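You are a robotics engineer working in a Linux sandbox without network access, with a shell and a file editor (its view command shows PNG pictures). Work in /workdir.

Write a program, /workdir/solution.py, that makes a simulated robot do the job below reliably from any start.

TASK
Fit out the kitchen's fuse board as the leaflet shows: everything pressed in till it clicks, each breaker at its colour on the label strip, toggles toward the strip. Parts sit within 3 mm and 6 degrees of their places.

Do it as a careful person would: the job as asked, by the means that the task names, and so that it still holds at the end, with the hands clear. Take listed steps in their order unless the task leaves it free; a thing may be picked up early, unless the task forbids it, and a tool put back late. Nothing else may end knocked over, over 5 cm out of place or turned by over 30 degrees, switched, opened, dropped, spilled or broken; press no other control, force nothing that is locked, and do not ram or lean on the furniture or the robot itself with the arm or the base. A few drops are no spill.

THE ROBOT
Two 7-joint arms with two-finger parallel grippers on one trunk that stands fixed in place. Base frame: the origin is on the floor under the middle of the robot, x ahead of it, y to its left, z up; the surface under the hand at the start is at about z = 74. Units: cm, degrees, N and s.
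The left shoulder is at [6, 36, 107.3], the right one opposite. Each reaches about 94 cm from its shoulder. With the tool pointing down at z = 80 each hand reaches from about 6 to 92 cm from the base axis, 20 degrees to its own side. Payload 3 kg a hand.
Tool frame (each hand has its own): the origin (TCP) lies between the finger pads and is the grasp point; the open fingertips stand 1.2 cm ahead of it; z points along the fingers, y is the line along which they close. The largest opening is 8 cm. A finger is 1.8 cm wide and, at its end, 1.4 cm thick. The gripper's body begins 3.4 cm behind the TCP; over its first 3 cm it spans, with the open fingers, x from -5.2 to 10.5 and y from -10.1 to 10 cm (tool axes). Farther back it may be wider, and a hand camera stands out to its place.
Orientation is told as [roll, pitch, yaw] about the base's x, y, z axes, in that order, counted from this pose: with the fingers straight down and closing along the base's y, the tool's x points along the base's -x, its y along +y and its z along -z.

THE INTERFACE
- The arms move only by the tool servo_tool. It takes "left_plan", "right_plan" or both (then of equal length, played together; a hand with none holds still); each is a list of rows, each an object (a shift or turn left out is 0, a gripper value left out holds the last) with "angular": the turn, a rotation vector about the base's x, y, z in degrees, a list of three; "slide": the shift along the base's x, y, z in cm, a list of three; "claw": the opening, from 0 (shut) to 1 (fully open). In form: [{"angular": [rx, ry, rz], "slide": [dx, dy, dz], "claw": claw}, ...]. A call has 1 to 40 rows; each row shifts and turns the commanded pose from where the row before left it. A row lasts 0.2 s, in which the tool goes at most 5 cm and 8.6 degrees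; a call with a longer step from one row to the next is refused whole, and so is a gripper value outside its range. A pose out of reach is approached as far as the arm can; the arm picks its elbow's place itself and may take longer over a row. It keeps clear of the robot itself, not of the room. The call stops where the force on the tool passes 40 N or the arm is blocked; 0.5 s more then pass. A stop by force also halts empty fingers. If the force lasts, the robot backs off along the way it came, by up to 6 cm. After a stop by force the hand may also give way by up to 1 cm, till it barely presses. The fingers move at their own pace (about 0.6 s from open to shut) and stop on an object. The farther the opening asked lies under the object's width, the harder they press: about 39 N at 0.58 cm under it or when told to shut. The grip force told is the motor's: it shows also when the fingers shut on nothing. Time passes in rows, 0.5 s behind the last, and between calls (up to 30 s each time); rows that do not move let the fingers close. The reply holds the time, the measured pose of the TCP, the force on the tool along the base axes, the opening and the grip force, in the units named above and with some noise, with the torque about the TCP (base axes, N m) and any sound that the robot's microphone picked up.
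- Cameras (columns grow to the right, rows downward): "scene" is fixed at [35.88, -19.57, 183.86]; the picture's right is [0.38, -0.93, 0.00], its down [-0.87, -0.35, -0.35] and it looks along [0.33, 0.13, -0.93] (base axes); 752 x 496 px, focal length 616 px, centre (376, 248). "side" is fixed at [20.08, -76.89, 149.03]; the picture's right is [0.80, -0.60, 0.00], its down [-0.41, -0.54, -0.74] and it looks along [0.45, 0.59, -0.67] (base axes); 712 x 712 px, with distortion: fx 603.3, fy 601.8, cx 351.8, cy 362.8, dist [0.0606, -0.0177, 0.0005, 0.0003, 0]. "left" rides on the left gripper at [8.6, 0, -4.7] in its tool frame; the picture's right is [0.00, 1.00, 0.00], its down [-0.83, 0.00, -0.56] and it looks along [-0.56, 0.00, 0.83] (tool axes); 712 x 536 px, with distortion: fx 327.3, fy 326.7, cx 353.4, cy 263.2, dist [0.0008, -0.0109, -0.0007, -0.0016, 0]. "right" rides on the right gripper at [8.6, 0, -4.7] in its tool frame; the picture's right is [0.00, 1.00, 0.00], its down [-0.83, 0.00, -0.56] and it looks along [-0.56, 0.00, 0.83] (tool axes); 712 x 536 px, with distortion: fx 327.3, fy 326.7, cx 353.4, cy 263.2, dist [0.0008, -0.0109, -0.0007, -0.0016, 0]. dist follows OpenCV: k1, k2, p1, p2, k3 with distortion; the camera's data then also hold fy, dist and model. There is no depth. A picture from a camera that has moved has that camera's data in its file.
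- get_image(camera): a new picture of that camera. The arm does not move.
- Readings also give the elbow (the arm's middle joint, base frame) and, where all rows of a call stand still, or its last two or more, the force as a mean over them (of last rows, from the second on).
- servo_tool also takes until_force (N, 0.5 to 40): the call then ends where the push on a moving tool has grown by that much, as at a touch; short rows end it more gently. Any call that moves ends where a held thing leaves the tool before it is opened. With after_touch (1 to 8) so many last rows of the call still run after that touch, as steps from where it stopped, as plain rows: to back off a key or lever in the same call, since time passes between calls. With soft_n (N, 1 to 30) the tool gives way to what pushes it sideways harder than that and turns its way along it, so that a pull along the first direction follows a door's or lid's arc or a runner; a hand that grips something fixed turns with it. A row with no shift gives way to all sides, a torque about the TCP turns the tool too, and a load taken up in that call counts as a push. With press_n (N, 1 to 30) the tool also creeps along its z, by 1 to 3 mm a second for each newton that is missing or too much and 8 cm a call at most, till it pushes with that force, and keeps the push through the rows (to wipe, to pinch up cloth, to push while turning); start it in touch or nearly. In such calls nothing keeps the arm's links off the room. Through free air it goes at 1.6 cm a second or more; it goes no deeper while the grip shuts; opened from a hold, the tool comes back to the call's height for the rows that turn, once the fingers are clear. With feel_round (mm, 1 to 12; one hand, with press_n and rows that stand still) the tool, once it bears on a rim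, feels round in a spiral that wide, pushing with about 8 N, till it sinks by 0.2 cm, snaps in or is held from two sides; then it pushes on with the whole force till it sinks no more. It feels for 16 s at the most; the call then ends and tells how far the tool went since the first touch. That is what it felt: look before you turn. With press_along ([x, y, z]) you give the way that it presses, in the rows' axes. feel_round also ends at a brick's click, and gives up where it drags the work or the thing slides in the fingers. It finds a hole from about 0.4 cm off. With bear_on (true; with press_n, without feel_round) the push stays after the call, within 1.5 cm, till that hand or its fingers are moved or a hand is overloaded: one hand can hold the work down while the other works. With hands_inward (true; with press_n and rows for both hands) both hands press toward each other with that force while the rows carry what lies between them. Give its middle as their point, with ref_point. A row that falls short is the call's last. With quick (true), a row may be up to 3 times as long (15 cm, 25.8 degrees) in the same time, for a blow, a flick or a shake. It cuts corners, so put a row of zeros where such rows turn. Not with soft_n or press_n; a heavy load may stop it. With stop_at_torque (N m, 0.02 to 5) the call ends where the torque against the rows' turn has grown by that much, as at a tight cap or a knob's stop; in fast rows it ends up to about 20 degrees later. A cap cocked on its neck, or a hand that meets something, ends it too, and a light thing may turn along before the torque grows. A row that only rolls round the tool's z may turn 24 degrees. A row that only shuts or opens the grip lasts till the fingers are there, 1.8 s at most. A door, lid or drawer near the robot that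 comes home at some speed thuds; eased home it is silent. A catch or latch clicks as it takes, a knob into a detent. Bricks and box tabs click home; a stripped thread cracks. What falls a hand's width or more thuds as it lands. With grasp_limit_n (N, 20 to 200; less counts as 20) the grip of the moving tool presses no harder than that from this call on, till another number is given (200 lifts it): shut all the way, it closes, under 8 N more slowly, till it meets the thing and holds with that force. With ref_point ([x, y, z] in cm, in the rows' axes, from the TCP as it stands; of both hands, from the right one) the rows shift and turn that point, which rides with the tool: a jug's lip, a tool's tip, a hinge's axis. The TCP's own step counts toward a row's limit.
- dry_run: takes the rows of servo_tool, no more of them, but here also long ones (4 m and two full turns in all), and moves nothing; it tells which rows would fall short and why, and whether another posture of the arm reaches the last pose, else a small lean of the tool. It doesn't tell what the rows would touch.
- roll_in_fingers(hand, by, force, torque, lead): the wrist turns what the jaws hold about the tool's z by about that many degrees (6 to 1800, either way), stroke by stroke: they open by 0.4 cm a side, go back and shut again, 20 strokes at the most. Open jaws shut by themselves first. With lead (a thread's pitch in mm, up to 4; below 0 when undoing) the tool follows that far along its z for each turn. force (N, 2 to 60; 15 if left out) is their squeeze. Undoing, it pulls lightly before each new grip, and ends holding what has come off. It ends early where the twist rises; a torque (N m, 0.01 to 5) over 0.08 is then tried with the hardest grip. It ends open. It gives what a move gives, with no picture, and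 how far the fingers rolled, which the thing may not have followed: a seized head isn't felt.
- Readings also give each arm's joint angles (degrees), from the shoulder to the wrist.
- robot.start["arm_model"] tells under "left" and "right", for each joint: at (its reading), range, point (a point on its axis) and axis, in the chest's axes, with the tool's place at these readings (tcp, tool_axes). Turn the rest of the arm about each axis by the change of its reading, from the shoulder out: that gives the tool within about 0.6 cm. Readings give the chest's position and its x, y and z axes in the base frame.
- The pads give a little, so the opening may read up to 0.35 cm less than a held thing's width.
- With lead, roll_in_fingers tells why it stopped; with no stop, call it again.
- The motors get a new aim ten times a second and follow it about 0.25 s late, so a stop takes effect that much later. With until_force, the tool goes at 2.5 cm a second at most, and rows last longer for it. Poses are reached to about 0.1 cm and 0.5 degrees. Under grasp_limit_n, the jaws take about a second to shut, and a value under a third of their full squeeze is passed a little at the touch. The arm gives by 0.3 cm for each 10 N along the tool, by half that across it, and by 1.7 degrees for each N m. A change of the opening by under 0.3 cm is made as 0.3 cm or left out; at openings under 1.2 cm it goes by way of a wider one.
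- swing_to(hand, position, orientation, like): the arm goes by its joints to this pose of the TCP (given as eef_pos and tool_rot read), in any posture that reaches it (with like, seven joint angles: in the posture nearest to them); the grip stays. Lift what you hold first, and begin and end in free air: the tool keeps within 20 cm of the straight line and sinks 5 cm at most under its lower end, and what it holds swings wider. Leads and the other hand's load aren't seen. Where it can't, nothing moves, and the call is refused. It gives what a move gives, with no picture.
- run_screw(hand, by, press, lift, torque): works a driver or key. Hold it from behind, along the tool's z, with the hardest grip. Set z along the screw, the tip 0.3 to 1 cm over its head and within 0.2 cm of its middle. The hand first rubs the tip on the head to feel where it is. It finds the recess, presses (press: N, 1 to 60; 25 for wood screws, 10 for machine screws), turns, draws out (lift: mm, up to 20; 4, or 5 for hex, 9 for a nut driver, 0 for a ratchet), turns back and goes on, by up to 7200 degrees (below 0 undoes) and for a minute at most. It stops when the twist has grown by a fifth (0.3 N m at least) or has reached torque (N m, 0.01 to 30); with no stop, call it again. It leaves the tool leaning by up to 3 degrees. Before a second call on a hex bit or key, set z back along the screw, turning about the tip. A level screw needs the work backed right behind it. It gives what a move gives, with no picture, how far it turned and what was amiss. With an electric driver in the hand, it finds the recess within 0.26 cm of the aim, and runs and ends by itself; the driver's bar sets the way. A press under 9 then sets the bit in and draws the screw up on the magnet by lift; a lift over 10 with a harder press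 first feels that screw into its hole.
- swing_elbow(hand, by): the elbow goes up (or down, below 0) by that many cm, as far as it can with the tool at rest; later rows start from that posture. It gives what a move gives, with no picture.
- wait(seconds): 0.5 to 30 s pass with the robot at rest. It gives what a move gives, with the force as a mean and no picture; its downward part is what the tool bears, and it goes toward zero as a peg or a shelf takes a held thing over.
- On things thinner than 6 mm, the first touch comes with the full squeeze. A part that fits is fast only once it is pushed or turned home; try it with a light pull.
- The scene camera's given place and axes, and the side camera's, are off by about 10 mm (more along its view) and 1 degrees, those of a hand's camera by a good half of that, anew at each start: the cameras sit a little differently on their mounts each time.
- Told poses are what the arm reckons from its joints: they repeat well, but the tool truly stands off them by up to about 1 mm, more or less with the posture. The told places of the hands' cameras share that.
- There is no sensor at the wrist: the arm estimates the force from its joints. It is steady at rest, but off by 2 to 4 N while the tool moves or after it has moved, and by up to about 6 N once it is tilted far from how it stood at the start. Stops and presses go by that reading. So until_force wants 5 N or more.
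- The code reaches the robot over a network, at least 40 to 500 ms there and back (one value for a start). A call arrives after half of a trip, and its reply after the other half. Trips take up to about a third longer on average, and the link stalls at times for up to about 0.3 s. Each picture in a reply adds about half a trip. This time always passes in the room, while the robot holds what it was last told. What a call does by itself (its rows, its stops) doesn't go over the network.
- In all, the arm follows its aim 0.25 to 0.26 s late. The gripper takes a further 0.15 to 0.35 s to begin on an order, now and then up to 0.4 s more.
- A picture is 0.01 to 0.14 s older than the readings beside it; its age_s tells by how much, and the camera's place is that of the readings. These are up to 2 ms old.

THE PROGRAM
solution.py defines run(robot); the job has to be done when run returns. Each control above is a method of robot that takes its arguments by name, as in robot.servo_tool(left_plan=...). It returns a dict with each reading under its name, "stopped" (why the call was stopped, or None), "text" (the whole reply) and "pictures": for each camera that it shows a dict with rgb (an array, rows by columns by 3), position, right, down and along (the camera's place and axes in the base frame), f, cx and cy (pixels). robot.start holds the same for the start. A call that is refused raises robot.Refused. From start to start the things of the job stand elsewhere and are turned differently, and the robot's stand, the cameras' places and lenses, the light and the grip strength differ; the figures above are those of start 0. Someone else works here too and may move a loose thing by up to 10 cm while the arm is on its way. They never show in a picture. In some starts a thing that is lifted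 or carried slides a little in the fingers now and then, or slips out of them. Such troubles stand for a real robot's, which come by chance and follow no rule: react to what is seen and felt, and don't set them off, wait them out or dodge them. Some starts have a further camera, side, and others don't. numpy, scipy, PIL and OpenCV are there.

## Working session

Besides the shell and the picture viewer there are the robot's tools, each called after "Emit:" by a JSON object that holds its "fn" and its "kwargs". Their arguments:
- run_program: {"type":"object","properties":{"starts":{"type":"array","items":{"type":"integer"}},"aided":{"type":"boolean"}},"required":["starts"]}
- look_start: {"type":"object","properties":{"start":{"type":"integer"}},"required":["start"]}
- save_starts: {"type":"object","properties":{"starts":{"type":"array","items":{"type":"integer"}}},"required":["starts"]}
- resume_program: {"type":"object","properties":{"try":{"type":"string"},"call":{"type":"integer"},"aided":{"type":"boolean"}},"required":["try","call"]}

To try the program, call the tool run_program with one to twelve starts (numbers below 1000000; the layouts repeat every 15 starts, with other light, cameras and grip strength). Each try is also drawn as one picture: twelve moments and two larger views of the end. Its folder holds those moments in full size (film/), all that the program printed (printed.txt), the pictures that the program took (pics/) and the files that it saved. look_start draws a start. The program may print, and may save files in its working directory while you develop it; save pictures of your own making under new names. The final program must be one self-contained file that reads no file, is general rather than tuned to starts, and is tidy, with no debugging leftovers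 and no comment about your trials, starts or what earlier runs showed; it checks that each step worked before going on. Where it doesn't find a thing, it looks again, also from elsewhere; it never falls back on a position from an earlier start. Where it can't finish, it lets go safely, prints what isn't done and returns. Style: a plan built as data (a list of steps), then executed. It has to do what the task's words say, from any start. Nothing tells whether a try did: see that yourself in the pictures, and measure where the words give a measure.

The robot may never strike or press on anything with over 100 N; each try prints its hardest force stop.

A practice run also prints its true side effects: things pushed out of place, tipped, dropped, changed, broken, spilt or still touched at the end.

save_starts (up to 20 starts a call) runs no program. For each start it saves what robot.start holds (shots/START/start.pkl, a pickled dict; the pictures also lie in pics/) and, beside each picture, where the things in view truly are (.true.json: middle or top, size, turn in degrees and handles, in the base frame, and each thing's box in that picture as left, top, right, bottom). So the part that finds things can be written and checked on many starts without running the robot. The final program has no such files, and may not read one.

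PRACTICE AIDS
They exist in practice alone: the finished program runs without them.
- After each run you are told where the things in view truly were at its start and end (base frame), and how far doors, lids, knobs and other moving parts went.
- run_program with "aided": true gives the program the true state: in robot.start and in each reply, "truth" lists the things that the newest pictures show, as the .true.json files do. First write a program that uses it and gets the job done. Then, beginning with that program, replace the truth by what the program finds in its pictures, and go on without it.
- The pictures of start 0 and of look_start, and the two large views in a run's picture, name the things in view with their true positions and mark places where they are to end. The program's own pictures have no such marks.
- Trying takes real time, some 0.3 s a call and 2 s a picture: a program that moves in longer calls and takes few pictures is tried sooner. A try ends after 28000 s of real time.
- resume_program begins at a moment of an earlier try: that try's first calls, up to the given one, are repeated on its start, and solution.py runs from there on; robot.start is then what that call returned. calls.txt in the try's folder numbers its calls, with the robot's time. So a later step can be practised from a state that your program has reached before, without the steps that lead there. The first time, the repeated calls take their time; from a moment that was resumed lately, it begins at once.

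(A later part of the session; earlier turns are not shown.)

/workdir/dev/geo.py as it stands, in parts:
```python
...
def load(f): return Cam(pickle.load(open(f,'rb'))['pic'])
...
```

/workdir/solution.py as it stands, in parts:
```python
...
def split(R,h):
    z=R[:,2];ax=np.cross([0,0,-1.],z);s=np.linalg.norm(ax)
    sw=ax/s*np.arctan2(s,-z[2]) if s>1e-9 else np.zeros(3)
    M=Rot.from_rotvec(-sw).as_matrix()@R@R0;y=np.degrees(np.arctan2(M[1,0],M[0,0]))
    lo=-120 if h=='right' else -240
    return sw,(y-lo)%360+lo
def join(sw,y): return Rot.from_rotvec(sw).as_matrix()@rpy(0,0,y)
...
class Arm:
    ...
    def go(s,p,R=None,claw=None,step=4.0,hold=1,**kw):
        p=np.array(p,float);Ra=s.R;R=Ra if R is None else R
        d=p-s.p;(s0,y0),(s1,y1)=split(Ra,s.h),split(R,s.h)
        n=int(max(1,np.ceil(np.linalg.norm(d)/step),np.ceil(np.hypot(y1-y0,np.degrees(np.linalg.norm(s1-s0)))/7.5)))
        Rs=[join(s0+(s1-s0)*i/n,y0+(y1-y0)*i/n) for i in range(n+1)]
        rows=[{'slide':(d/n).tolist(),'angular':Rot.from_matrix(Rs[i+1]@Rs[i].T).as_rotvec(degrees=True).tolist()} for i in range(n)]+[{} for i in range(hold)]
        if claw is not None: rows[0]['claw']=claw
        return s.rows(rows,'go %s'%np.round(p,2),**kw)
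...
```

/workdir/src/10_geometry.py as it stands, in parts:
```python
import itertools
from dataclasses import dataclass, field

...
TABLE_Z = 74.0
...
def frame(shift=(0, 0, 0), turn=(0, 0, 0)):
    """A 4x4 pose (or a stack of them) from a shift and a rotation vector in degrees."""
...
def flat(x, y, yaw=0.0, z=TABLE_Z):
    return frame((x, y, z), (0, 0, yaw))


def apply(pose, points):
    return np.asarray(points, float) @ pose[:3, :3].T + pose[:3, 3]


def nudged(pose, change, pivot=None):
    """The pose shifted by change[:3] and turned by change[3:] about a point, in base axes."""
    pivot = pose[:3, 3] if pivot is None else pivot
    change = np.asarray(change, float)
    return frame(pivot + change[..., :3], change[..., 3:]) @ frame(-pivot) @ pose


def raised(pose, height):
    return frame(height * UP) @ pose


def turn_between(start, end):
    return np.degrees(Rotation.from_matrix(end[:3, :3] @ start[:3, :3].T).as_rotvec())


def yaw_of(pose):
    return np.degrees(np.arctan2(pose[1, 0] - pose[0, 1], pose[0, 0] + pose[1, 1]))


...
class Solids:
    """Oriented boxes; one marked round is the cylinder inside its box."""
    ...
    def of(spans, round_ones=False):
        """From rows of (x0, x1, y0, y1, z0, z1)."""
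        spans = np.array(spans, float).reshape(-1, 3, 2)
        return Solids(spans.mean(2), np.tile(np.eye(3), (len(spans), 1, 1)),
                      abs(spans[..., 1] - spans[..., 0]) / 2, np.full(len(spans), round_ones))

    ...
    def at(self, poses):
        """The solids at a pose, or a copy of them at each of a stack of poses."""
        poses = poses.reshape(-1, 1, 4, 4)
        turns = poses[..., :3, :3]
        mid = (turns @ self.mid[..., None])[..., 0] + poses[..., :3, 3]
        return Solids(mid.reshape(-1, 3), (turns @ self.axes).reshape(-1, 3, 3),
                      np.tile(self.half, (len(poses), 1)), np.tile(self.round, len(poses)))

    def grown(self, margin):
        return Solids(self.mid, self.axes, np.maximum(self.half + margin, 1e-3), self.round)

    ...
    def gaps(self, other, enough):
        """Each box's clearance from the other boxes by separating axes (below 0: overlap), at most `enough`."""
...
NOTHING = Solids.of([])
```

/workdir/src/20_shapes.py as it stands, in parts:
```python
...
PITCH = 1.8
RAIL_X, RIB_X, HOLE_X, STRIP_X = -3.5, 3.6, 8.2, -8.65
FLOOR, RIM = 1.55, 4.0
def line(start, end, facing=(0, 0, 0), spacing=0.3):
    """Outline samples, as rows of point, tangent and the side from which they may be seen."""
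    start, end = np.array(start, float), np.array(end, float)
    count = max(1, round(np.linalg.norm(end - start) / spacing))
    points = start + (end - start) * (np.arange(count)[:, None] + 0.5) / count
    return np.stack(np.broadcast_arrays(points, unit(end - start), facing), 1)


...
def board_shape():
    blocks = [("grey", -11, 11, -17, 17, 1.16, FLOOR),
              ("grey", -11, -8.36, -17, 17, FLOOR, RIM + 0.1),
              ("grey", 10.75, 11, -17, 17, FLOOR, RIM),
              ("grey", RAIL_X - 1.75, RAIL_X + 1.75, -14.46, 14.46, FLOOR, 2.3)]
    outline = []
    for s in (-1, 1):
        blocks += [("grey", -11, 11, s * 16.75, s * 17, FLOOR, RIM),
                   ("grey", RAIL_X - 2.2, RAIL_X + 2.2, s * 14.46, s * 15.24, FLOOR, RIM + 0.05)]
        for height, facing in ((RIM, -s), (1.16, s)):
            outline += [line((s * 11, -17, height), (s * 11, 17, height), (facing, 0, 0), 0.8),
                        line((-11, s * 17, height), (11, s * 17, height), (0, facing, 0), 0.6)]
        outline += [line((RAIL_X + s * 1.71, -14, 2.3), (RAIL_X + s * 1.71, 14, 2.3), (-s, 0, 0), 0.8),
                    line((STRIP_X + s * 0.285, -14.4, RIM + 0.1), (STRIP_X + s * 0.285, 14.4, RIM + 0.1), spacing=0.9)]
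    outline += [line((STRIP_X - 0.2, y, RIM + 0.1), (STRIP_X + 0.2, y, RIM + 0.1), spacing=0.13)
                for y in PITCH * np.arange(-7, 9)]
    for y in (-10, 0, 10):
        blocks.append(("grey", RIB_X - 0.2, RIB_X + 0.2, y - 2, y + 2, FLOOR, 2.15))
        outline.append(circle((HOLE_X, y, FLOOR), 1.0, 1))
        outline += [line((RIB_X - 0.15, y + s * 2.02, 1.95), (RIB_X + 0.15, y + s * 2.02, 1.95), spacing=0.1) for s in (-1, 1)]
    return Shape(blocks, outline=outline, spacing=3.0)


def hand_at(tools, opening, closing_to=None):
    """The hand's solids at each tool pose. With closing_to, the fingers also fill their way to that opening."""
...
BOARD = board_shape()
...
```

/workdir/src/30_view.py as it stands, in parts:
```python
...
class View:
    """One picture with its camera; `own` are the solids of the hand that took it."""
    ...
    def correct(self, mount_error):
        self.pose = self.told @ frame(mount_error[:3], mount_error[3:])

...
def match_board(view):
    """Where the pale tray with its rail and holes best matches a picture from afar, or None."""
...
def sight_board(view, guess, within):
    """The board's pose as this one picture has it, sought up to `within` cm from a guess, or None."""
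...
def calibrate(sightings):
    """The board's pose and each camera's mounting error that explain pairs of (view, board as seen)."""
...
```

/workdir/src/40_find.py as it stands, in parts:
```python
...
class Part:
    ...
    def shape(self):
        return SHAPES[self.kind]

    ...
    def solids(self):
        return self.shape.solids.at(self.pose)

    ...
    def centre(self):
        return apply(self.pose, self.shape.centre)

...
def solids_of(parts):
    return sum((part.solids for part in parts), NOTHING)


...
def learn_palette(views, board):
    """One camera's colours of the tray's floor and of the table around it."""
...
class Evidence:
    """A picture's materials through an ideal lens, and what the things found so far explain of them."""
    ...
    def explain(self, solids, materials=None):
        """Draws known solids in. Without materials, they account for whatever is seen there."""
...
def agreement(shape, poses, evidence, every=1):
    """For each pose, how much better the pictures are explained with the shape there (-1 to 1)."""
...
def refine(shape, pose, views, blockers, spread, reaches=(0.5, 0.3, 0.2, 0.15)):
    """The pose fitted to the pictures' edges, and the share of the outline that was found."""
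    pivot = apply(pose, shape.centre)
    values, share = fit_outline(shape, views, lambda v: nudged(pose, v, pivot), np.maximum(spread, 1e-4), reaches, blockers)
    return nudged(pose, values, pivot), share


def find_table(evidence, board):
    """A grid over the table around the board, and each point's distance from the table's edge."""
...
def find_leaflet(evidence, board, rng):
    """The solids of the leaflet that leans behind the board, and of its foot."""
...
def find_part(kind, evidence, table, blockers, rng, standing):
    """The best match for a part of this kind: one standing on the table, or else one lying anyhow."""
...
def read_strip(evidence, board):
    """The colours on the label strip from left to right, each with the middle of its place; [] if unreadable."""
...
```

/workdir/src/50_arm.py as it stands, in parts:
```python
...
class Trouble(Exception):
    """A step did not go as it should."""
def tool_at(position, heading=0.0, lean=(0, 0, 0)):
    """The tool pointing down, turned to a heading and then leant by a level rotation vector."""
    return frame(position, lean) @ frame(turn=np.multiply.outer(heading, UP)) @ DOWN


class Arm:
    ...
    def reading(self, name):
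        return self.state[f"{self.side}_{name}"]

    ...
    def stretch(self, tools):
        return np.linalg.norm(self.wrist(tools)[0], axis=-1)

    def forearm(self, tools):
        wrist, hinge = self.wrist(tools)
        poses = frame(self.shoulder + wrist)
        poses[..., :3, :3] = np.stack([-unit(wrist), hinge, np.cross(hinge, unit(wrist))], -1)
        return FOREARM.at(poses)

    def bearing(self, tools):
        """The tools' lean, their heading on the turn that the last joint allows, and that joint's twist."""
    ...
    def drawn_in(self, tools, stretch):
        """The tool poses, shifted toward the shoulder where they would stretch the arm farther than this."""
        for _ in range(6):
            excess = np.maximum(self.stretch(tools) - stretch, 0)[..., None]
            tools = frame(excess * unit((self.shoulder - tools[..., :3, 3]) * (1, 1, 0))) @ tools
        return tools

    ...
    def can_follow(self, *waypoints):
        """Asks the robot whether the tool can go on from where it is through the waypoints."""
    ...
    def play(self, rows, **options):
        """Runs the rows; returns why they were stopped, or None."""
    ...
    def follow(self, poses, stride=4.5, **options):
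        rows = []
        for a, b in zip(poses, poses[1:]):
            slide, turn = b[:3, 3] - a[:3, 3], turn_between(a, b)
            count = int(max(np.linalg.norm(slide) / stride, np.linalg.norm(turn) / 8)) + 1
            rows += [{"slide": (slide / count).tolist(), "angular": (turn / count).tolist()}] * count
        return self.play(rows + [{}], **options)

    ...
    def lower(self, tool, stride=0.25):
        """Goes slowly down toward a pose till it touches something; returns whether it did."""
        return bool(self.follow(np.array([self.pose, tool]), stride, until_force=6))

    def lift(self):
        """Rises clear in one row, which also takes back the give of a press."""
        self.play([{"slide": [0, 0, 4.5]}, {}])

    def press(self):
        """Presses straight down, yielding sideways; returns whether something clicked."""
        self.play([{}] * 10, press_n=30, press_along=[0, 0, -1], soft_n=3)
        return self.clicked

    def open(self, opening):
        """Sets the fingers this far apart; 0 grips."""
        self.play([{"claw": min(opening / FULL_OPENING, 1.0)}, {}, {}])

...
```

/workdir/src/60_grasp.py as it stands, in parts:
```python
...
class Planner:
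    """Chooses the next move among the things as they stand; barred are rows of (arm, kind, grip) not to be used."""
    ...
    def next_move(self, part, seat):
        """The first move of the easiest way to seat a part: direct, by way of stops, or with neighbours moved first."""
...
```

View /workdir/v/a.png

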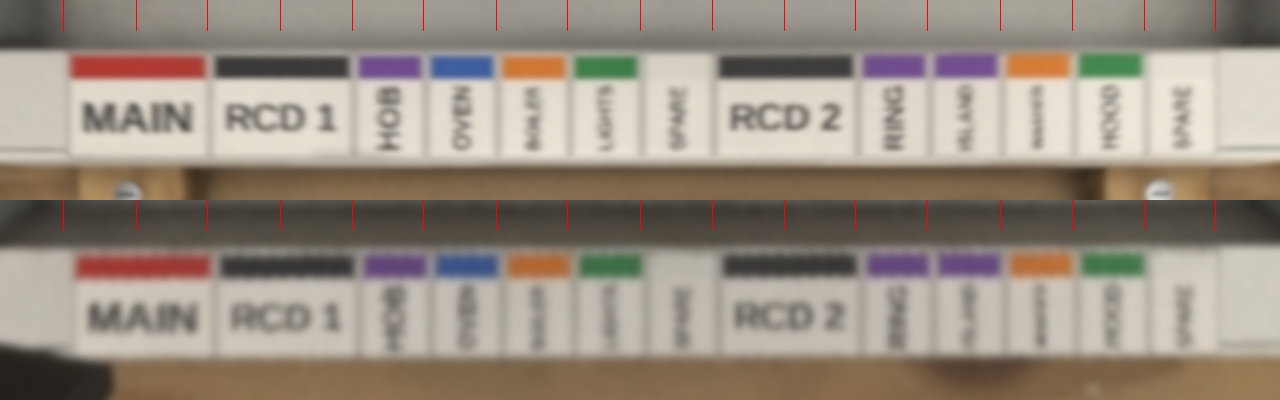

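```bash
cd /workdir; python3 - <<'E'
p='src/20_shapes.py';s=open(p).read()
s=s.replace('''    outline += [line((STRIP_X - 0.2, y, RIM + 0.1), (STRIP_X + 0.2, y, RIM + 0.1), spacing=0.13)
                for y in PITCH * np.arange(-7, 9)]
''','')
open(p,'w').write(s)
E
cat > src/70_bench.py <<'E'

# ------------------------------------------------- what stands where, as seen

# Where each hand looks from: its aim's distance to its own side of the board, heading inward, height and tilt.
TOUR = ((33, -90, 32, 0), (33, 0, 32, 0), (33, 90, 32, 0), (4, 70, 26, 0), (0, 0, 26, 0), (0, -90, 26, 0), (0, -170, 26, 20))
CAMERA_IN_TOOL = np.array([8.6, 0, -4.7])
GAZE_IN_TOOL = np.array([-0.44, 0, 0.9])


class Bench:
    """The board, the leaflet and the parts, kept up to date from the cameras."""

    def __init__(self, robot):
        self.robot, self.rng = robot, np.random.default_rng(0)
        self.arms = [Arm(robot, side) for side in ("right", "left")]
        self.board, self.table, self.leaflet = None, None, NOTHING
        self.mounts, self.palettes = {}, {}
        self.loose, self.fitted = [], []

    @property
    def ground(self):
        return TABLE + BOARD.solids[:1].at(self.board)

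    @property
    def fixed(self):
        return BOARD.solids[1:].at(self.board) + self.leaflet + solids_of(self.fitted)

    def things(self, *without):
        return self.fixed + solids_of(part for part in self.loose if part not in without)

    def make_room_for(self, arm):
        for other in self.arms:
            if other is not arm and np.linalg.norm(other.pose[:3, 3] - other.rest[:3, 3]) > 2:
                other.go(raised(other.pose, max(TABLE_Z + 22 - other.pose[2, 3], 0)), other.rest, within=2)

    def look(self, arm):
        picture = self.robot.get_image(camera=arm.side)["pictures"][arm.side]
        view = View(arm.side, picture, hand_at(arm.pose, arm.reading("opening"))[:6].grown(0.2))
        view.correct(self.mounts.get(arm.side, np.zeros(6)))
        return view

    def look_from(self, arm, target, heading, height, tilt=0):
        """Takes a picture with the camera aimed at a point of the table from this height."""
        tool = tool_at((0, 0, 0), heading) @ frame(turn=(0, tilt, 0))
        gaze = tool[:3, :3] @ GAZE_IN_TOOL
        tool[:3, 3] = (*target[:2], TABLE_Z + 1) + gaze * height / gaze[2] - tool[:3, :3] @ CAMERA_IN_TOOL
        tool = arm.drawn_in(tool, 70)
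        self.make_room_for(arm)
        if arm.follow(arm.path(arm.pose, raised(arm.pose, max(tool[2, 3] - arm.pose[2, 3], 0)), tool)):
            raise Trouble("the hand met something on its way")
        return self.look(arm)

    def tour(self, turn=0):
        """Pictures of the board and of both its sides, from all round."""
        views = []
        for arm in self.arms:
            arm.open(FULL_OPENING)
            views += [self.look_from(arm, apply(self.board, (0, arm.outward * aside, 0)),
                                     arm.outward * (heading + turn), height, tilt) for aside, heading, height, tilt in TOUR]
        return views

    def overviews(self):
        """Pictures that may show the whole board: from the fixed cameras, then from each hand."""
        self.make_room_for(None)
        for camera in ("scene", "side"):
            if camera in self.robot.start["pictures"]:
                yield View(camera, self.robot.get_image(camera=camera)["pictures"][camera])
        for arm in self.arms:
            yield self.look_from(arm, (arm.shoulder[0] + 68, 12 * arm.outward), 0, 45)

    def find_board(self):
        """Places the board, and calibrates the hands' cameras on it. Returns the pictures taken."""
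        for overview in self.overviews():
            self.board = match_board(overview)
            if self.board is None:
                continue
            views, sightings = self.tour(), []
            for view in sorted(views, key=lambda view: np.linalg.norm(view.eye - self.board[:3, 3])):
                pose = sight_board(view, self.board, 2.4 if sightings else 4.8)
                if pose is not None:
                    sightings.append((view, pose))
                    self.board = flat(*pose[:2, 3], yaw_of(pose))
            if all(sum(view.camera == arm.side for view, _ in sightings) >= 3 for arm in self.arms):
                self.board, self.mounts = calibrate(sightings)
                for view in views:
                    view.correct(self.mounts[view.camera])
                return views
        raise Trouble("the board was not found")

    def evidence(self, views, parts=()):
        """The pictures, with the fixed things and these loose parts accounted for."""
        evidence = [Evidence(view, self.palettes[view.camera]) for view in views]
        for seen in evidence:
            seen.explain(BOARD.solids.at(self.board), BOARD.materials)
            seen.explain(self.leaflet)
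            for part in (*self.fitted, *parts):
                seen.explain(part.solids, part.shape.materials)
        return evidence

    def learn_room(self, views):
        """Finds the colours, the leaflet and the table in the first pictures. Returns the labels of the strip."""
        self.palettes = {arm.side: learn_palette([view for view in views if view.camera == arm.side], self.board)
                         for arm in self.arms}
        self.leaflet = find_leaflet(self.evidence(views), self.board, self.rng).grown(0.5)
        evidence = self.evidence(views)
        self.table = find_table(evidence, self.board)
        return read_strip(evidence, self.board)

    def find_parts(self, views, kinds):
        """Seeks loose parts of these kinds, the most colourful first. Returns the kinds not found."""
        evidence, self.loose = self.evidence(views), []
        missing = sorted(kinds, key=lambda kind: kind.split()[0] in ("black", "white", "grommet"))
        for standing, enough in ((True, 0.3), (False, 0.12)):
            for kind in list(missing):
                found = [find_part(kind, evidence, self.table, self.things().grown(0.1), self.rng, upright)
                         for upright in {True, standing}]
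                part = max(found, key=lambda part: part.quality + 0.1 * part.standing)
                if part.quality > enough:
                    missing.remove(kind)
                    self.loose.append(part)
                    for seen in evidence:
                        seen.explain(part.solids, part.shape.materials)
        return missing

    def survey(self, kinds, views=()):
        """Finds the loose parts, looking again from other sides for any that is missing."""
        views = list(views or self.tour())
        if self.find_parts(views, kinds):
            self.find_parts(views + self.tour(turn=35), kinds)

    def check_place(self, arm, part):
        """Refines where a part is by a look from just above it."""
        view = self.look(arm)
        spread = (0.4, 0.4, 0, 0, 0, 4) if part.standing else (0.25, 0.25, 0.25, 3, 3, 3)
        pose, share = refine(part.shape, part.pose, [view], self.things(part), spread, (0.5, 0.35, 0.25, 0.15, 0.15))
        evidence = self.evidence([view], [other for other in self.loose if other is not part])
        part.pose, part.quality = pose, share * agreement(part.shape, pose[None], evidence)[0]
        if part.quality < 0.08:
            raise Trouble(f"the {part.kind} is not where it was seen")

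    def check_hold(self, arm, view, part, grip):
        """The grip on a held part as the picture shows it; the part may have slid or swung in the fingers."""
        tool, fits = arm.pose, []
        for slide in np.arange(0, 1.7, 0.4):
            start = np.linalg.inv(tool) @ raised(tool, -slide) @ np.linalg.inv(grip)
            values, share = fit_outline(part.shape, [view], lambda v: tool @ nudged(start, v, np.zeros(3)),
                                        (0.25, 0.05, 0.25, 0.7, 4, 0.7), (0.35, 0.25, 0.15, 0.1, 0.1))
            fits.append((share - 0.03 * slide, nudged(start, values, np.zeros(3))))
        share, held = max(fits, key=lambda fit: fit[0])
        if share < 0.3:
            raise Trouble(f"the {part.kind} is not held as it was taken")
        return np.linalg.inv(held)

    def check_seat(self, view, seat, blockers):
        """The seat as this picture shows the board around it."""
        values, _ = fit_outline(BOARD, [view], lambda v: nudged(self.board, v, seat[:3, 3]),
                                (0.1, 0.1, 0.04, 0.1, 0.1, 0.15), (0.3, 0.2, 0.15, 0.1), blockers)
        return nudged(seat, values)
E
cat > src/80_job.py <<'E'

# ----------------------------------------------------------------- the job

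BAR_COLOURS = ("green", "blue", "blue")  # from left to right, as the leaflet shows them
TALLEST_PART = Solids.of([(0, 200, -200, 200, TABLE_Z - 5, TABLE_Z + 7.3)])


@dataclass
class Step:
    """A kind of part to be pressed into a seat, which is a pose in the board's frame."""
    kind: str
    seat: np.ndarray
    place: str


def make_plan(labels):
    """The leaflet's steps in its order: grommets, bars, then the modules from left to right."""
    rows = list(zip((10, 0, -10), ("left", "middle", "right"), BAR_COLOURS))
    return ([Step("grommet", frame((HOLE_X, y, FLOOR - 0.75)), f"{name} hole") for y, name, _ in rows]
            + [Step(f"{colour} bar", frame((RIB_X, y, FLOOR)), f"{name} rib") for y, name, colour in rows]
            + [Step(f"{colour} module", frame((RAIL_X, y, FLOOR + 0.2)), f"label {number} of the strip")
               for number, (colour, y) in enumerate(labels, 1)])


class Fitter:
    """Carries out steps: takes parts, brings them over and presses them home."""

    def __init__(self, bench):
        self.bench, self.barred = bench, []

    def choose(self, step):
        """The easiest next move toward a step that the arm can really make."""
        bench = self.bench
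        planner = Planner(bench.arms, bench.table, bench.ground, bench.fixed, bench.loose, self.barred)
        parts = [part for part in bench.loose if part.kind == step.kind]
        if not parts:
            raise Trouble(f"no {step.kind} was found")
        for _ in range(8):
            move = min((planner.next_move(part, bench.board @ step.seat) for part in parts), key=lambda move: move.cost)
            if not np.isfinite(move.cost):
                break
            bench.make_room_for(move.arm)
            taking, leaving = move.part.pose @ move.approach, move.goal @ move.grip
            if move.arm.can_follow(raised(taking, 10), taking, raised(taking, 10), raised(leaving, 10), leaving):
                return move
            self.barred.append((move.arm, move.part.kind, move.choice))
        raise Trouble(f"no grip on the {step.kind} was found")

    def travel(self, arm, tool, carried=None, grip=None):
        """Brings the tool above a pose, at the least height that clears everything on the way."""
        obstacles = self.bench.things(carried) + TALLEST_PART
        for height in np.arange(max(tool[2, 3] + 3, TABLE_Z + 9), TABLE_Z + 36, 0.7):
            waypoints = raised(arm.pose, max(height - arm.pose[2, 3], 0)), raised(tool, height - tool[2, 3])
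            path = arm.path(*waypoints)
            moving = hand_at(path, FULL_OPENING, 0) + arm.forearm(path)
            if carried:
                moving += carried.shape.solids.grown(0.6).at(path @ np.linalg.inv(grip))
            if moving.gaps(obstacles, 1).min() >= 1:
                return arm.go(*waypoints)
        raise Trouble("there is no clear way")

    def take(self, move):
        arm, part = move.arm, move.part
        arm.open(move.opening)
        self.travel(arm, part.pose @ move.approach)
        self.bench.check_place(arm, part)
        tool = part.pose @ move.approach
        arm.go(raised(tool, arm.pose[2, 3] - tool[2, 3]), within=0.15)
        if arm.lower(tool, stride=0.5):
            raise Trouble(f"the hand met something on its way down to the {part.kind}")
        arm.go(tool, within=0.15, until_force=8)
        arm.open(0)
        part.pose = arm.pose @ np.linalg.inv(move.grip)
        if abs(arm.reading("opening") - move.width) > 0.45:
            raise Trouble(f"the fingers did not close on the {part.kind} as they should")

    def sight(self, move):
        """Measures the hold and the goal in one picture; returns the goal."""
        view = self.bench.look(move.arm)
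        move.grip = self.bench.check_hold(move.arm, view, move.part, move.grip)
        if not move.seats:
            return move.goal
        held = move.part.shape.solids.at(move.arm.pose @ np.linalg.inv(move.grip))
        return self.bench.check_seat(view, move.goal, (solids_of(self.bench.fitted + self.bench.loose) + held).grown(0.2))

    def set_down(self, move):
        arm = move.arm
        self.travel(arm, move.goal @ move.grip, move.part, move.grip)
        tool = self.sight(move) @ move.grip
        arm.go(raised(tool, arm.pose[2, 3] - tool[2, 3]))
        if not (arm.lower(raised(tool, 0.6), stride=0.5) or arm.lower(raised(tool, -0.8))):
            raise Trouble(f"the {move.part.kind} did not meet the table")
        arm.open(move.width + 1.6)
        arm.lift()
        move.part.pose = move.goal

    def press_home(self, move):
        arm, is_module = move.arm, move.part.kind.endswith("module")
        aside, hover = frame((0, -0.4 * is_module, 0)), 2.8 if is_module else 1.5
        self.travel(arm, move.goal @ aside @ move.grip, move.part, move.grip)
        tool = self.sight(move) @ aside @ move.grip
        arm.go(raised(tool, arm.pose[2, 3] - tool[2, 3]), within=0.15)
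        arm.lower(raised(tool, hover), stride=0.5)
        for _ in range(3):
            tool = self.sight(move) @ frame((0, -0.03 * is_module, 0)) @ move.grip
            arm.clicked = False
            arm.go(raised(tool, hover), within=0.05, until_force=12)
            arm.lower(raised(tool, -0.1))
            if not arm.press():
                arm.play([{"slide": [0, 0, -0.2]}] * 4 + [{}])
            if arm.clicked:
                arm.open(move.width + 1.6)
                arm.lift()
                self.bench.loose.remove(move.part)
                self.bench.fitted.append(Part(move.part.kind, move.goal))
                return
            arm.lift()
        raise Trouble(f"the {move.part.kind} did not click")

    def let_go(self, move):
        """Puts a part that is still held back where it was taken, and gets the hand clear."""
        arm = move.arm
        with suppress(Trouble):
            if arm.holding:
                self.travel(arm, move.part.pose @ move.grip, move.part, move.grip)
        with suppress(Trouble):
            if arm.holding:
                arm.lower(raised(arm.pose, TABLE_Z - arm.pose[2, 3]), stride=0.4)
        arm.open(max(move.width + 1.6, arm.reading("opening")))
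        with suppress(Trouble):
            arm.go(raised(arm.pose, max(TABLE_Z + 14 - arm.pose[2, 3], 0)))

    def carry_out(self, step, kinds):
        """Makes moves till the step's part is home. After any trouble, the parts of these kinds are sought anew."""
        troubles = 0
        for _ in range(16):
            move = None
            try:
                move = self.choose(step)
                self.take(move)
                if move.seats:
                    return self.press_home(move)
                self.set_down(move)
            except Trouble as trouble:
                troubles += 1
                if move:
                    self.let_go(move)
                if troubles > 6:
                    raise
                print(f"{step.place}: {trouble}; looking again.")
                self.bench.survey(kinds)
                self.barred.clear()
        raise Trouble("too many moves were needed")


def run(robot):
    bench, plan = Bench(robot), None
    try:
        views = bench.find_board()
        labels = bench.learn_room(views)
        if not labels:
            raise Trouble("the label strip could not be read")
        plan = make_plan(labels)
        bench.survey([step.kind for step in plan], views)
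        fitter = Fitter(bench)
        while plan:
            fitter.carry_out(plan[0], [step.kind for step in plan])
            plan.pop(0)
        print("All parts clicked home.")
    except Trouble as trouble:
        print(f"Stopped: {trouble}. Not fitted:", "; ".join(f"{s.kind} at {s.place}" for s in plan) if plan else "everything")
    with suppress(Trouble):
        bench.make_room_for(None)
E
sed -i 's/^import itertools$/import itertools\nfrom contextlib import suppress/; s/from dataclasses import dataclass, field/from dataclasses import dataclass/; /linear_sum_assignment/d' src/10_geometry.py
cat > src/90_debug.py <<'E'

# ---- development logging only (not part of the final program)
import pickle, time, traceback
LOG=open('log.txt','w');REC=[];NPIC=[0];CALL=[0]
np.set_printoptions(precision=2,suppress=True,linewidth=250)
def log(*a): print(*a,file=LOG,flush=True)
def P6(T): return '%s/%s'%(T[:3,3].round(2),np.degrees(Rotation.from_matrix(T[:3,:3]).as_rotvec()).round(1))
def wrap(cls,name,after,before=None):
    f=getattr(cls,name)
    def g(*a,**k):
        t=time.time();b=before(*a,**k) if before else None
        try: r=f(*a,**k)
        except Trouble as e:
            log('  !%s: %s'%(name,e));raise
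        after(r,b,time.time()-t,*a,**k);return r
    setattr(cls,name,g)
class Spy:
    def __init__(s,robot): s.r=robot;s.start=robot.start;s.Refused=robot.Refused;s.pics=[]
    def servo_tool(s,**k):
        CALL[0]+=1;o=s.r.servo_tool(**k);h='left' if 'left_plan' in k else 'right'
        ex=[l for l in o['text'].split('\n') if not l.startswith(('t:','left_','right_','chest','left j','right j','truth'))]
        log('    c%d %s n%d %s'%(CALL[0],h[0],len(k[h+'_plan']),''.join('%s=%s '%(a[:5],b) for a,b in k.items() if a in('until_force','press_n','feel_round'))),o[h+'_eef_pos'],o[h+'_tool_rot'],'F',o[h+'_ft_force'],'op',o[h+'_opening'],o[h+'_finger_force'],'t',o['t'],[e[:90] for e in ex] or '')
        return o
    def dry_run(s,**k):
        CALL[0]+=1;o=s.r.dry_run(**k)
        if 'fall short' in o['text']: log('    dry',o['text'][:260])
        return o
    def get_image(s,camera):
        CALL[0]+=1;o=s.r.get_image(camera=camera);s.truth=o.get('truth');return o
    def __getattr__(s,n): return getattr(s.r,n)
def slim(v): return dict(call=v.call,camera=v.camera,pic=v.pic,own=vars(v.own),pose=v.pose,truth=v.truth)
_vi=View.__init__
def vi(s,camera,picture,own=NOTHING):
    _vi(s,camera,picture,own);s.call=CALL[0];s.pic={k:x for k,x in picture.items() if k!='rgb'};s.truth=getattr(SPY[0],'truth',None)
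View.__init__=vi
def state(b): return dict(board=b.board,leaflet=vars(b.leaflet),table=b.table if not any(r[0]=='survey' for r in REC) else None,pal=b.palettes,loose=[(p.kind,p.pose.copy()) for p in b.loose],fitted=[(p.kind,p.pose) for p in b.fitted])
LAST=[None];SPY=[None]
wrap(Bench,'look',lambda r,b,t,*a:LAST.__setitem__(0,r))
wrap(Bench,'find_board',lambda r,b,t,s:log('board',P6(s.board),s.mounts,'t%.0f'%t))
def fp(r,b,t,s,views,kinds):
    REC.append(('survey',[slim(v) for v in views],kinds,state(s)))
    log('parts t%.0f missing'%t,r,' '.join('%s(%.1f,%.1f,%.0f q%.2f%s)'%(p.kind.split()[0][:3]+p.kind[-3],*p.centre[:2],yaw_of(p.pose),p.quality,'' if p.standing else ' z%.1f up%s'%(p.centre[2],p.pose[2,:3].round(2))) for p in s.loose))
wrap(Bench,'find_parts',fp)
def ch(m,b,t,s,step):
    f=lambda T:'tilt%.0f head%.0f st%.1f'%(np.linalg.norm(m.arm.bearing(T)[0]),m.arm.bearing(T)[1],m.arm.stretch(T))
    log('MOVE c%d for %s %s: %s %s %s w%.1f/%.1f %s -> %s %s cost %.1f t%.1f'%(CALL[0],step.kind,step.place,m.arm.side,m.part.kind,m.part.centre,m.width,m.opening,f(m.part.pose@m.approach),'SEAT' if m.seats else m.goal[:2,3],f(m.goal@m.grip),m.cost,t))
wrap(Fitter,'choose',ch)
_cp=Bench.check_place
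def cp(s,arm,part):
    p0=part.pose.copy();st=state(s)
    try: _cp(s,arm,part)
    finally:
        REC.append(('place',slim(LAST[0]),part.kind,p0,part.pose.copy(),st));log('  place',P6(np.linalg.inv(p0)@part.pose),'q%.2f'%part.quality)
Bench.check_place=cp
SH=[0];_fo=fit_outline
def fit_outline(*a,**k):
    r=_fo(*a,**k);SH.append(r[1]);del SH[:-8];return r
def hb(s,arm,view,part,grip): REC.append(['hold',slim(view),part.kind,arm.pose,grip,None,state(s)])
def ha(r,b,t,s,arm,view,part,grip):
    REC[-1][5]=r;log('  hold',P6(grip@np.linalg.inv(r)),'shares',np.array(SH[-5:]))
wrap(Bench,'check_hold',ha,hb)
def cs(r,b,t,s,view,seat,bl): REC.append(('seat',view.call,seat,r));log('  seat',(r-seat)[:3,3],turn_between(seat,r),'share %.2f'%SH[-1])
wrap(Bench,'check_seat',cs)
CUR=[None]
wrap(Fitter,'press_home',lambda *a:None,lambda s,m:CUR.__setitem__(0,m))
wrap(Fitter,'take',lambda *a:None);wrap(Fitter,'set_down',lambda *a:None)
def off(a): 
    m=CUR[0];T=a.pose@np.linalg.inv(m.grip);return P6(np.linalg.inv(m.goal)@T)
wrap(Arm,'press',lambda r,b,t,a,*x,**k:log('  PRESS',CUR[0].part.kind,'touch',b,'end',off(a),'click',r),lambda a,*x,**k:off(a))
_run=run
def run(robot):
    SPY[0]=Spy(robot);t=time.time()
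    try: _run(SPY[0])
    except Exception: log(traceback.format_exc());print(traceback.format_exc()[-600:])
    finally: pickle.dump(REC,open('rec.pk','wb'));print('real %.0f s, %d calls'%(time.time()-t,CALL[0]))
E
cat > build.sh <<'E'
#!/bin/bash
cd /workdir
if [ "$1" = final ]; then cat src/[0-8]*.py > solution.py; else cat src/[0-9]*.py > solution.py; fi
python3 -m pyflakes solution.py 2>/dev/null | head; python3 -c "import ast;ast.parse(open('solution.py').read())"; wc -l solution.py
E
chmod +x build.sh; ./build.sh; cat > /tmp/x.py <<'E'
exec(open('/workdir/dev/lib.py').read())
R0=np.diag([-1.,1,-1]);print(Rotation.from_euler('z',170,degrees=True).as_matrix()@R0@Rotation.from_euler('y',20,degrees=True).as_matrix()); print((tool_at((0,0,0),170)@frame(turn=(0,20,0)))[:3,:3])
class Rb: start=pickle.load(open('/workdir/shots/0/start.pkl','rb'))
b=Bench(Rb);a=b.arms[0];print(a.pose,a.rest,a.bearing(tool_at((70,-20,90),200,(0,-20,0))),b.arms[1].bearing(tool_at((70,20,90),-200,(0,-20,0))))
E
python3 /tmp/x.py; head -5 runs/011_start31/calls.txt | cut -c1-200
```

```text
1432 solution.py
[[ 0.925 -0.174  0.337]
 [-0.163 -0.985 -0.059]
 [ 0.342  0.    -0.94 ]]
[[ 0.925 -0.174  0.337]
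 [-0.163 -0.985 -0.059]
 [ 0.342  0.    -0.94 ]]
[[ -1.     0.     0.    63.14]
 [  0.     1.     0.   -20.81]
 [  0.     0.    -1.   102.29]
 [  0.     0.     0.     1.  ]] [[ -1.    0.    0.   40. ]
 [  0.    1.    0.  -63. ]
 [  0.    0.   -1.  103.3]
 [  0.    0.    0.    1. ]] (array([  0., -20.,   0.]), np.float64(199.99999999999997), np.float64(140.9637565320735)) (array([  0., -20.,   0.]), np.float64(-199.99999999999997), np.float64(140.9637565320735))
1 3.1 s servo_tool
2 6.2 s servo_tool
3 6.4 s get_image
4 10.1 s servo_tool
5 10.3 s get_image
```

```bash
cd /workdir; sed -i 's/self.tour(turn=35)/self.tour(turn=-30)/' src/70_bench.py; ./build.sh
```

```text
1432 solution.py
```

Emit:
{"fn": "run_program", "kwargs": {"starts": [31], "aided": true}}

```text
start 31: the program ran to its end; ended at 1384 s after 619 calls; force stops 16, the hardest at 44 N; side effects: none; picture: runs/012_start31/film.png
truly, at the start (base frame, cm): cable grommet middle [81.8, 25.2, 74.8], turned -105.0 degrees; cable grommet middle [72.0, -64.5, 74.8], turned -126.0 degrees; cable grommet middle [89.7, -56.6, 74.8], turned -74.0 degrees; green earth bar middle [88.7, -43.0, 75.2], turned -73.0 degrees; blue neutral bar middle [79.3, 8.6, 75.2], turned -98.0 degrees; blue neutral bar middle [84.1, 18.2, 75.2], turned -62.0 degrees; red main switch middle [71.5, 2.3, 77.6], turned -90.0 degrees; black trip switch middle [64.0, 8.3, 77.6], turned -85.0 degrees; purple breaker middle [63.9, -44.8, 77.6], turned -85.0 degrees; blue breaker middle [63.9, 18.3, 77.6], turned -67.0 degrees; orange breaker middle [74.6, -47.4, 77.6], turned -85.0 degrees; green breaker middle [74.4, 18.1, 77.6], turned -116.0 degrees; white blank middle [70.2, 31.9, 77.3], turned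 -80.0 degrees; black trip switch middle [76.9, -41.7, 77.6], turned -107.0 degrees; purple breaker middle [63.0, 13.0, 77.6], turned -90.0 degrees; purple breaker middle [64.6, -53.3, 77.6], turned -88.0 degrees
truly, at the end (base frame, cm): cable grommet middle [83.2, -27.0, 75.7], turned -40.0 degrees; cable grommet middle [83.2, -7.0, 75.7], turned -129.0 degrees; cable grommet middle [83.2, -17.0, 75.7], turned -55.0 degrees; green earth bar middle [78.6, -7.0, 76.8], turned -90.0 degrees; blue neutral bar middle [62.4, -18.2, 75.2], turned -89.0 degrees; blue neutral bar middle [59.9, -5.4, 74.7], turned -94.0 degrees; red main switch middle [71.5, 2.3, 77.6], turned -90.0 degrees; black trip switch middle [64.0, 8.3, 77.6], turned -85.0 degrees; purple breaker middle [63.9, -44.8, 77.6], turned -85.0 degrees; blue breaker middle [63.9, 18.3, 77.6], turned -67.0 degrees; orange breaker middle [74.6, -47.4, 77.6], turned -85.0 degrees; green breaker middle [74.4, 18.1, 77.6], turned -116.0 degrees; white blank middle [70.2, 31.9, 77.3], turned -80.0 degrees; black trip switch middle [76.9, -41.7, 77.6], turned -107.0 degrees; purple breaker middle [63.0, 13.0, 77.6], turned -90.0 degrees; purple breaker middle [64.6, -53.3, 77.6], turned -88.0 degrees
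middle rib: the blue bar did not click; looking again.
middle rib: the blue bar did not click; looking again.
middle rib: the blue bar did not click; looking again.
middle rib: the blue bar did not click; looking again.
middle rib: the blue bar did not click; looking again.
middle rib: the blue bar did not click; looking again.
Stopped: no grip on the blue bar was found. Not fitted: blue bar at middle rib; blue bar at right rib; red module at label 1 of the strip; black module at label 2 of the strip; purple module at label 3 of the strip; blue module at label 4 of the strip; orange module at label 5 of the strip; green module at label 6 of the strip; white module at label 7 of the strip; black module at label 8 of the strip; purple module at label 9 of the strip; purple module at label 10 of the strip; orange module at label 11 of the strip; green module at label 12 of the strip; white module at label 13 of the strip
real 1768 s, 619 calls
```

```bash
cd /workdir; grep -v '^    c' runs/012_start31/log.txt | cut -c1-260 | head -60; grep -n "PRESS blue" runs/012_start31/log.txt | cut -c1-200
```

```text
board [ 74.99 -17.03  74.  ]/[ 0.   0.  -0.1] {'left': array([-0.4 , -0.03,  0.6 ,  0.12,  0.09,  0.12]), 'right': array([-0.12,  0.33,  0.98,  0.26, -0.22, -0.18])} t75
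parts t8 missing [] greb(88.8,-43.1,17 q0.54) blub(84.1,18.2,28 q0.49) blub(79.4,8.7,-9 q0.33) redu(71.5,2.3,-0 q0.53) puru(63.9,-44.8,5 q0.64) bluu(63.9,18.3,23 q0.44) orau(74.5,-47.5,5 q0.56) greu(74.4,18.1,-26 q0.64) puru(64.5,-53.4,2 q0.66) puru(63.0,13.0,
MOVE c36 for grommet left hole: right grommet [ 71.99 -64.54  74.82] w3.0/4.6 tilt20 head20 st59.9 -> SEAT tilt20 head15 st68.5 cost 2.6 t13.8
  place [0.02 0.03 0.  ]/[-0. -0. -0.] q0.87
  hold [0.21 0.04 0.01]/[ 0.3 -1.3 -0. ] shares [0.73 0.43 0.41 0.48 0.5 ]
  seat [-0.03  0.03  0.02] [ 0.01  0.01 -0.03] share 0.99
  hold [ 0.13  0.03 -0.04]/[ 0.3 -1.3 -0. ] shares [0.81 0.62 0.52 0.41 0.21]
  seat [0.01 0.02 0.01] [0.06 0.01 0.03] share 0.74
  PRESS grommet touch [0.05 0.03 0.65]/[-0.1 -0.1  0.1] end [0.45 0.14 0.3 ]/[-0.3 -0.8  0.4] click False
MOVE c57 for grommet middle hole: right grommet [ 89.67 -56.69  74.83] w3.0/4.6 tilt30 head161 st70.4 -> SEAT tilt30 head180 st63.8 cost 4.8 t3.7
  place [ 0.11 -0.01  0.  ]/[ 0.  0. -0.] q0.74
  hold [-0.07  0.    0.1 ]/[0.  0.3 0. ] shares [0.76 0.34 0.4  0.34 0.38]
  seat [0.01 0.03 0.04] [-0.05  0.04  0.02] share 0.94
  hold [ 0.02 -0.    0.01]/[-0.   0.1 -0. ] shares [0.86 0.86 0.51 0.51 0.46]
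  seat [ 0.01  0.01 -0.01] [ 0.01  0.   -0.01] share 1.00
  PRESS grommet touch [0.05 0.04 0.16]/[-0.4  0.   0.1] end [0.05 0.01 0.01]/[ 0.  -0.6  0.3] click True
MOVE c78 for grommet right hole: left grommet [81.85 25.12 74.82] w3.0/4.6 tilt0 head-94 st68.7 -> [59.49 -6.03] tilt0 head-0 st60.3 cost 10.2 t7.2
  place [0.03 0.01 0.  ]/[-0. -0. -0.] q0.90
  hold [ 0.11  0.07 -0.04]/[ 0.2 -1.8  0. ] shares [0.84 0.48 0.55 0.61 0.38]
MOVE c94 for grommet right hole: right grommet [59.49 -6.03 74.83] w3.0/4.6 tilt5 head30 st52.0 -> SEAT tilt5 head-0 st68.0 cost 0.8 t6.2
  place [-0.09 -0.02  0.  ]/[ 0. -0. -0.] q0.92
  hold [0.05 0.01 0.18]/[ 0.1  2.3 -0. ] shares [0.7  0.36 0.42 0.34 0.36]
  seat [0.03 0.02 0.03] [ 0.02  0.   -0.03] share 0.99
  hold [-0.02 -0.01 -0.  ]/[-0.1  0.1 -0. ] shares [0.7  0.53 0.48 0.46 0.26]
  seat [0.   0.   0.03] [ 0.01 -0.01 -0.01] share 0.97
  PRESS grommet touch [0.03 0.   0.31]/[ 0.1 -0.1  0.1] end [0.11 0.02 0.07]/[-0.  -1.1 -0. ] click True
MOVE c114 for green bar left rib: right green bar [ 88.79 -43.12  75.17] w7.0/8.0 tilt15 head197 st70.9 -> SEAT tilt15 head180 st65.8 cost 5.2 t0.4
  place [-0.08  0.06 -0.  ]/[-0.  -0.  -0.3] q0.09
  hold [0.25 0.   0.36]/[ 0.1 -2.8 -0. ] shares [0.77 0.56 0.34 0.42 0.39]
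  seat [-0.01  0.01  0.02] [-0.02  0.01 -0.02] share 0.94
  hold [ 0.12 -0.    0.21]/[0.  2.1 0. ] shares [0.68 0.54 0.47 0.49 0.44]
  seat [0.   0.03 0.  ] [ 0.   -0.   -0.01] share 1.00
  PRESS green bar touch [0.04 0.   1.16]/[ 0.  -0.3 -0.2] end [0.33 0.02 0.41]/[ 0.2 -0.7 -0.1] click True
MOVE c135 for blue bar middle rib: left blue bar [84.1  18.19 75.16] w7.0/8.0 tilt10 head-152 st69.8 -> [59.49 -6.03] tilt10 head-180 st57.9 cost 10.0 t7.3
  place [-0.18  0.01  0.  ]/[-0. -0. -0.] q0.34
  hold [ 0.14 -0.01  0.01]/[-0.3 -8.6 -0.2] shares [0.87 0.61 0.58 0.61 0.41]
MOVE c151 for blue bar middle rib: right blue bar [59.49 -6.03 75.17] w7.0/8.0 tilt0 head-0 st53.7 -> SEAT tilt0 head-0 st66.9 cost 0.1 t6.7
  place [ 0.19 -0.01  0.  ]/[0.  0.  0.5] q0.59
  hold [-0.48 -0.01  0.3 ]/[ 0.2  2.1 -0.3] shares [0.84 0.41 0.56 0.4  0.39]
  seat [ 0.01 -0.01  0.02] [-0.   -0.01 -0.02] share 0.97
  hold [-0.02 -0.04  0.02]/[ 0.  -0.2 -0.1] shares [0.86 0.7  0.5  0.52 0.47]
  seat [ 0.07  0.   -0.05] [ 0.02  0.06 -0.1 ] share 0.86
  PRESS blue bar touch [0.12 0.02 1.  ]/[-0.1  0.2 -0.2] end [0.33 0.09 0.9 ]/[ 0.2 -0.2  0.1] click False
  hold [ 0.14  0.01 -0.12]/[-0.2 11.9  0.1] shares [0.62 0.24 0.42 0.42 0.41]
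  seat [ 0.02 -0.02  0.03] [ 0.02 -0.02  0.  ] share 0.98
  PRESS blue bar touch [-0.03  0.07  0.64]/[0.4 0.2 0.4] end [-0.03  0.01  0.24]/[0.2 0.1 0.2] click False
  hold [-0.48 -0.01  0.16]/[-0.4  4.1 -0.2] shares [0.73 0.44 0.44 0.25 0.5 ]
  seat [ 0.06 -0.02  0.03] [ 0.04 -0.02 -0.01] share 0.88
  PRESS blue bar touch [ 0.04 -0.03  0.84]/[-0.  -0.1  0. ] end [0.18 0.03 0.83]/[ 0.3 -1.1  0.1] click False
  !press_home: the blue bar did not click
parts t8 missing [] blub(79.4,8.7,-8 q0.35) redu(71.5,2.3,-0 q0.42) puru(64.6,-53.4,2 q0.60) bluu(63.9,18.3,23 q0.45) orau(74.6,-47.5,5 q0.56) greu(74.4,18.1,-26 q0.64) puru(63.9,-44.8,5 q0.59) puru(63.0,13.0,-0 q0.38) orau(84.9,2.0,-3 q0.53) greu(69.0,-36.1,-
MOVE c221 for blue bar middle rib: right blue bar [60.19 -5.77 75.22] w7.0/8.0 tilt2 head1 st53.9 -> SEAT tilt0 head-0 st66.9 cost 0.1 t10.0
  place [ 0.11 -0.05 -0.  ]/[-0.  -0.  -0.4] q0.56
  hold [-0.38 -0.01  0.22]/[-0.4  3.8  0.2] shares [0.88 0.6  0.57 0.54 0.39]
  seat [ 0.   -0.02  0.01] [-0.03  0.01 -0.03] share 0.97
  hold [-0.18  0.03  0.1 ]/[-0.  -0.8  0.1] shares [0.82 0.66 0.46 0.53 0.24]
  seat [ 0.09  0.02 -0.07] [ 0.01  0.08 -0.08] share 0.86
  PRESS blue bar touch [0.13 0.06 0.99]/[-0.2 -0.3  0.1] end [0.21 0.08 0.93]/[-0.3 -0.8 -0.1] click False
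  hold [-0.12  0.03 -0.04]/[ 0.2 12.6  0.1] shares [0.76 0.26 0.4  0.38 0.43]
  seat [ 0.04 -0.05 -0.01] [ 0.03  0.01 -0.03] share 0.98
168:  PRESS blue bar touch [0.12 0.02 1.  ]/[-0.1  0.2 -0.2] end [0.33 0.09 0.9 ]/[ 0.2 -0.2  0.1] click False
178:  PRESS blue bar touch [-0.03  0.07  0.64]/[0.4 0.2 0.4] end [-0.03  0.01  0.24]/[0.2 0.1 0.2] click False
188:  PRESS blue bar touch [ 0.04 -0.03  0.84]/[-0.  -0.1  0. ] end [0.18 0.03 0.83]/[ 0.3 -1.1  0.1] click False
235:  PRESS blue bar touch [0.13 0.06 0.99]/[-0.2 -0.3  0.1] end [0.21 0.08 0.93]/[-0.3 -0.8 -0.1] click False
245:  PRESS blue bar touch [ 0.07 -0.08  0.83]/[-0.2 -0.3  0.1] end [ 0.15 -0.06  0.79]/[-0.4 -0.2 -0.5] click False
255:  PRESS blue bar touch [ 0.1   0.01 -0.06]/[0.  0.1 0. ] end [ 0.13 -0.21 -1.42]/[-0.9  4.9 -0.7] click False
317:  PRESS blue bar touch [-0.   -0.05  0.67]/[ 0.  -0.3 -0. ] end [-0.15 -0.02  0.08]/[-0.3 -1.4 -0. ] click False
325:  PRESS blue bar touch [0.02 0.09 0.79]/[-0.1  0.   0. ] end [-0.12  0.06  0.67]/[ 0.  -0.5 -0.2] click False
335:  PRESS blue bar touch [0.06 0.01 0.83]/[-0.1 -0.2 -0. ] end [0.19 0.02 0.85]/[-0.  -0.7 -0.4] click False
381:  PRESS blue bar touch [0.11 0.04 1.03]/[ 0.2 -0.1 -0. ] end [0.23 0.07 0.95]/[-0.1 -0.1  0.2] click False
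389:  PRESS blue bar touch [ 0.05 -0.05  1.  ]/[ 0.  -0.1  0.1] end [0.21 0.01 0.98]/[-0.1 -0.3 -0.1] click False
399:  PRESS blue bar touch [ 0.05 -0.03  0.99]/[ 0.1 -0.4 -0.1] end [ 0.16 -0.    0.94]/[-0.4 -0.7 -0. ] click False
446:  PRESS blue bar touch [ 0.05 -0.    0.87]/[-0.3  0.1  0. ] end [ 0.06 -0.    0.83]/[-0.2 -0.3 -0. ] click False
456:  PRESS blue bar touch [-0.03 -0.01  0.86]/[ 0.   0.1 -0. ] end [ 0.   -0.01  0.83]/[ 0.  -1.  -0.1] click False
466:  PRESS blue bar touch [ 0.02 -0.01  0.82]/[-0.  -0.  -0.2] end [ 0.04 -0.    0.82]/[ 0.1 -0.2 -0.4] click False
511:  PRESS blue bar touch [0.11 0.03 1.06]/[ 0.1 -0.  -0. ] end [0.19 0.05 0.97]/[-0.1 -0.2 -0. ] click False
521:  PRESS blue bar touch [ 0.02 -0.02  0.82]/[ 0.1  0.1 -0.1] end [0.08 0.   0.81]/[-0.2 -0.5 -0.1] click False
530:  PRESS blue bar touch [0.05 0.02 0.88]/[ 0.1 -0.2 -0. ] end [ 0.15 -0.02  0.86]/[ 0.  -0.3 -0.2] click False
```

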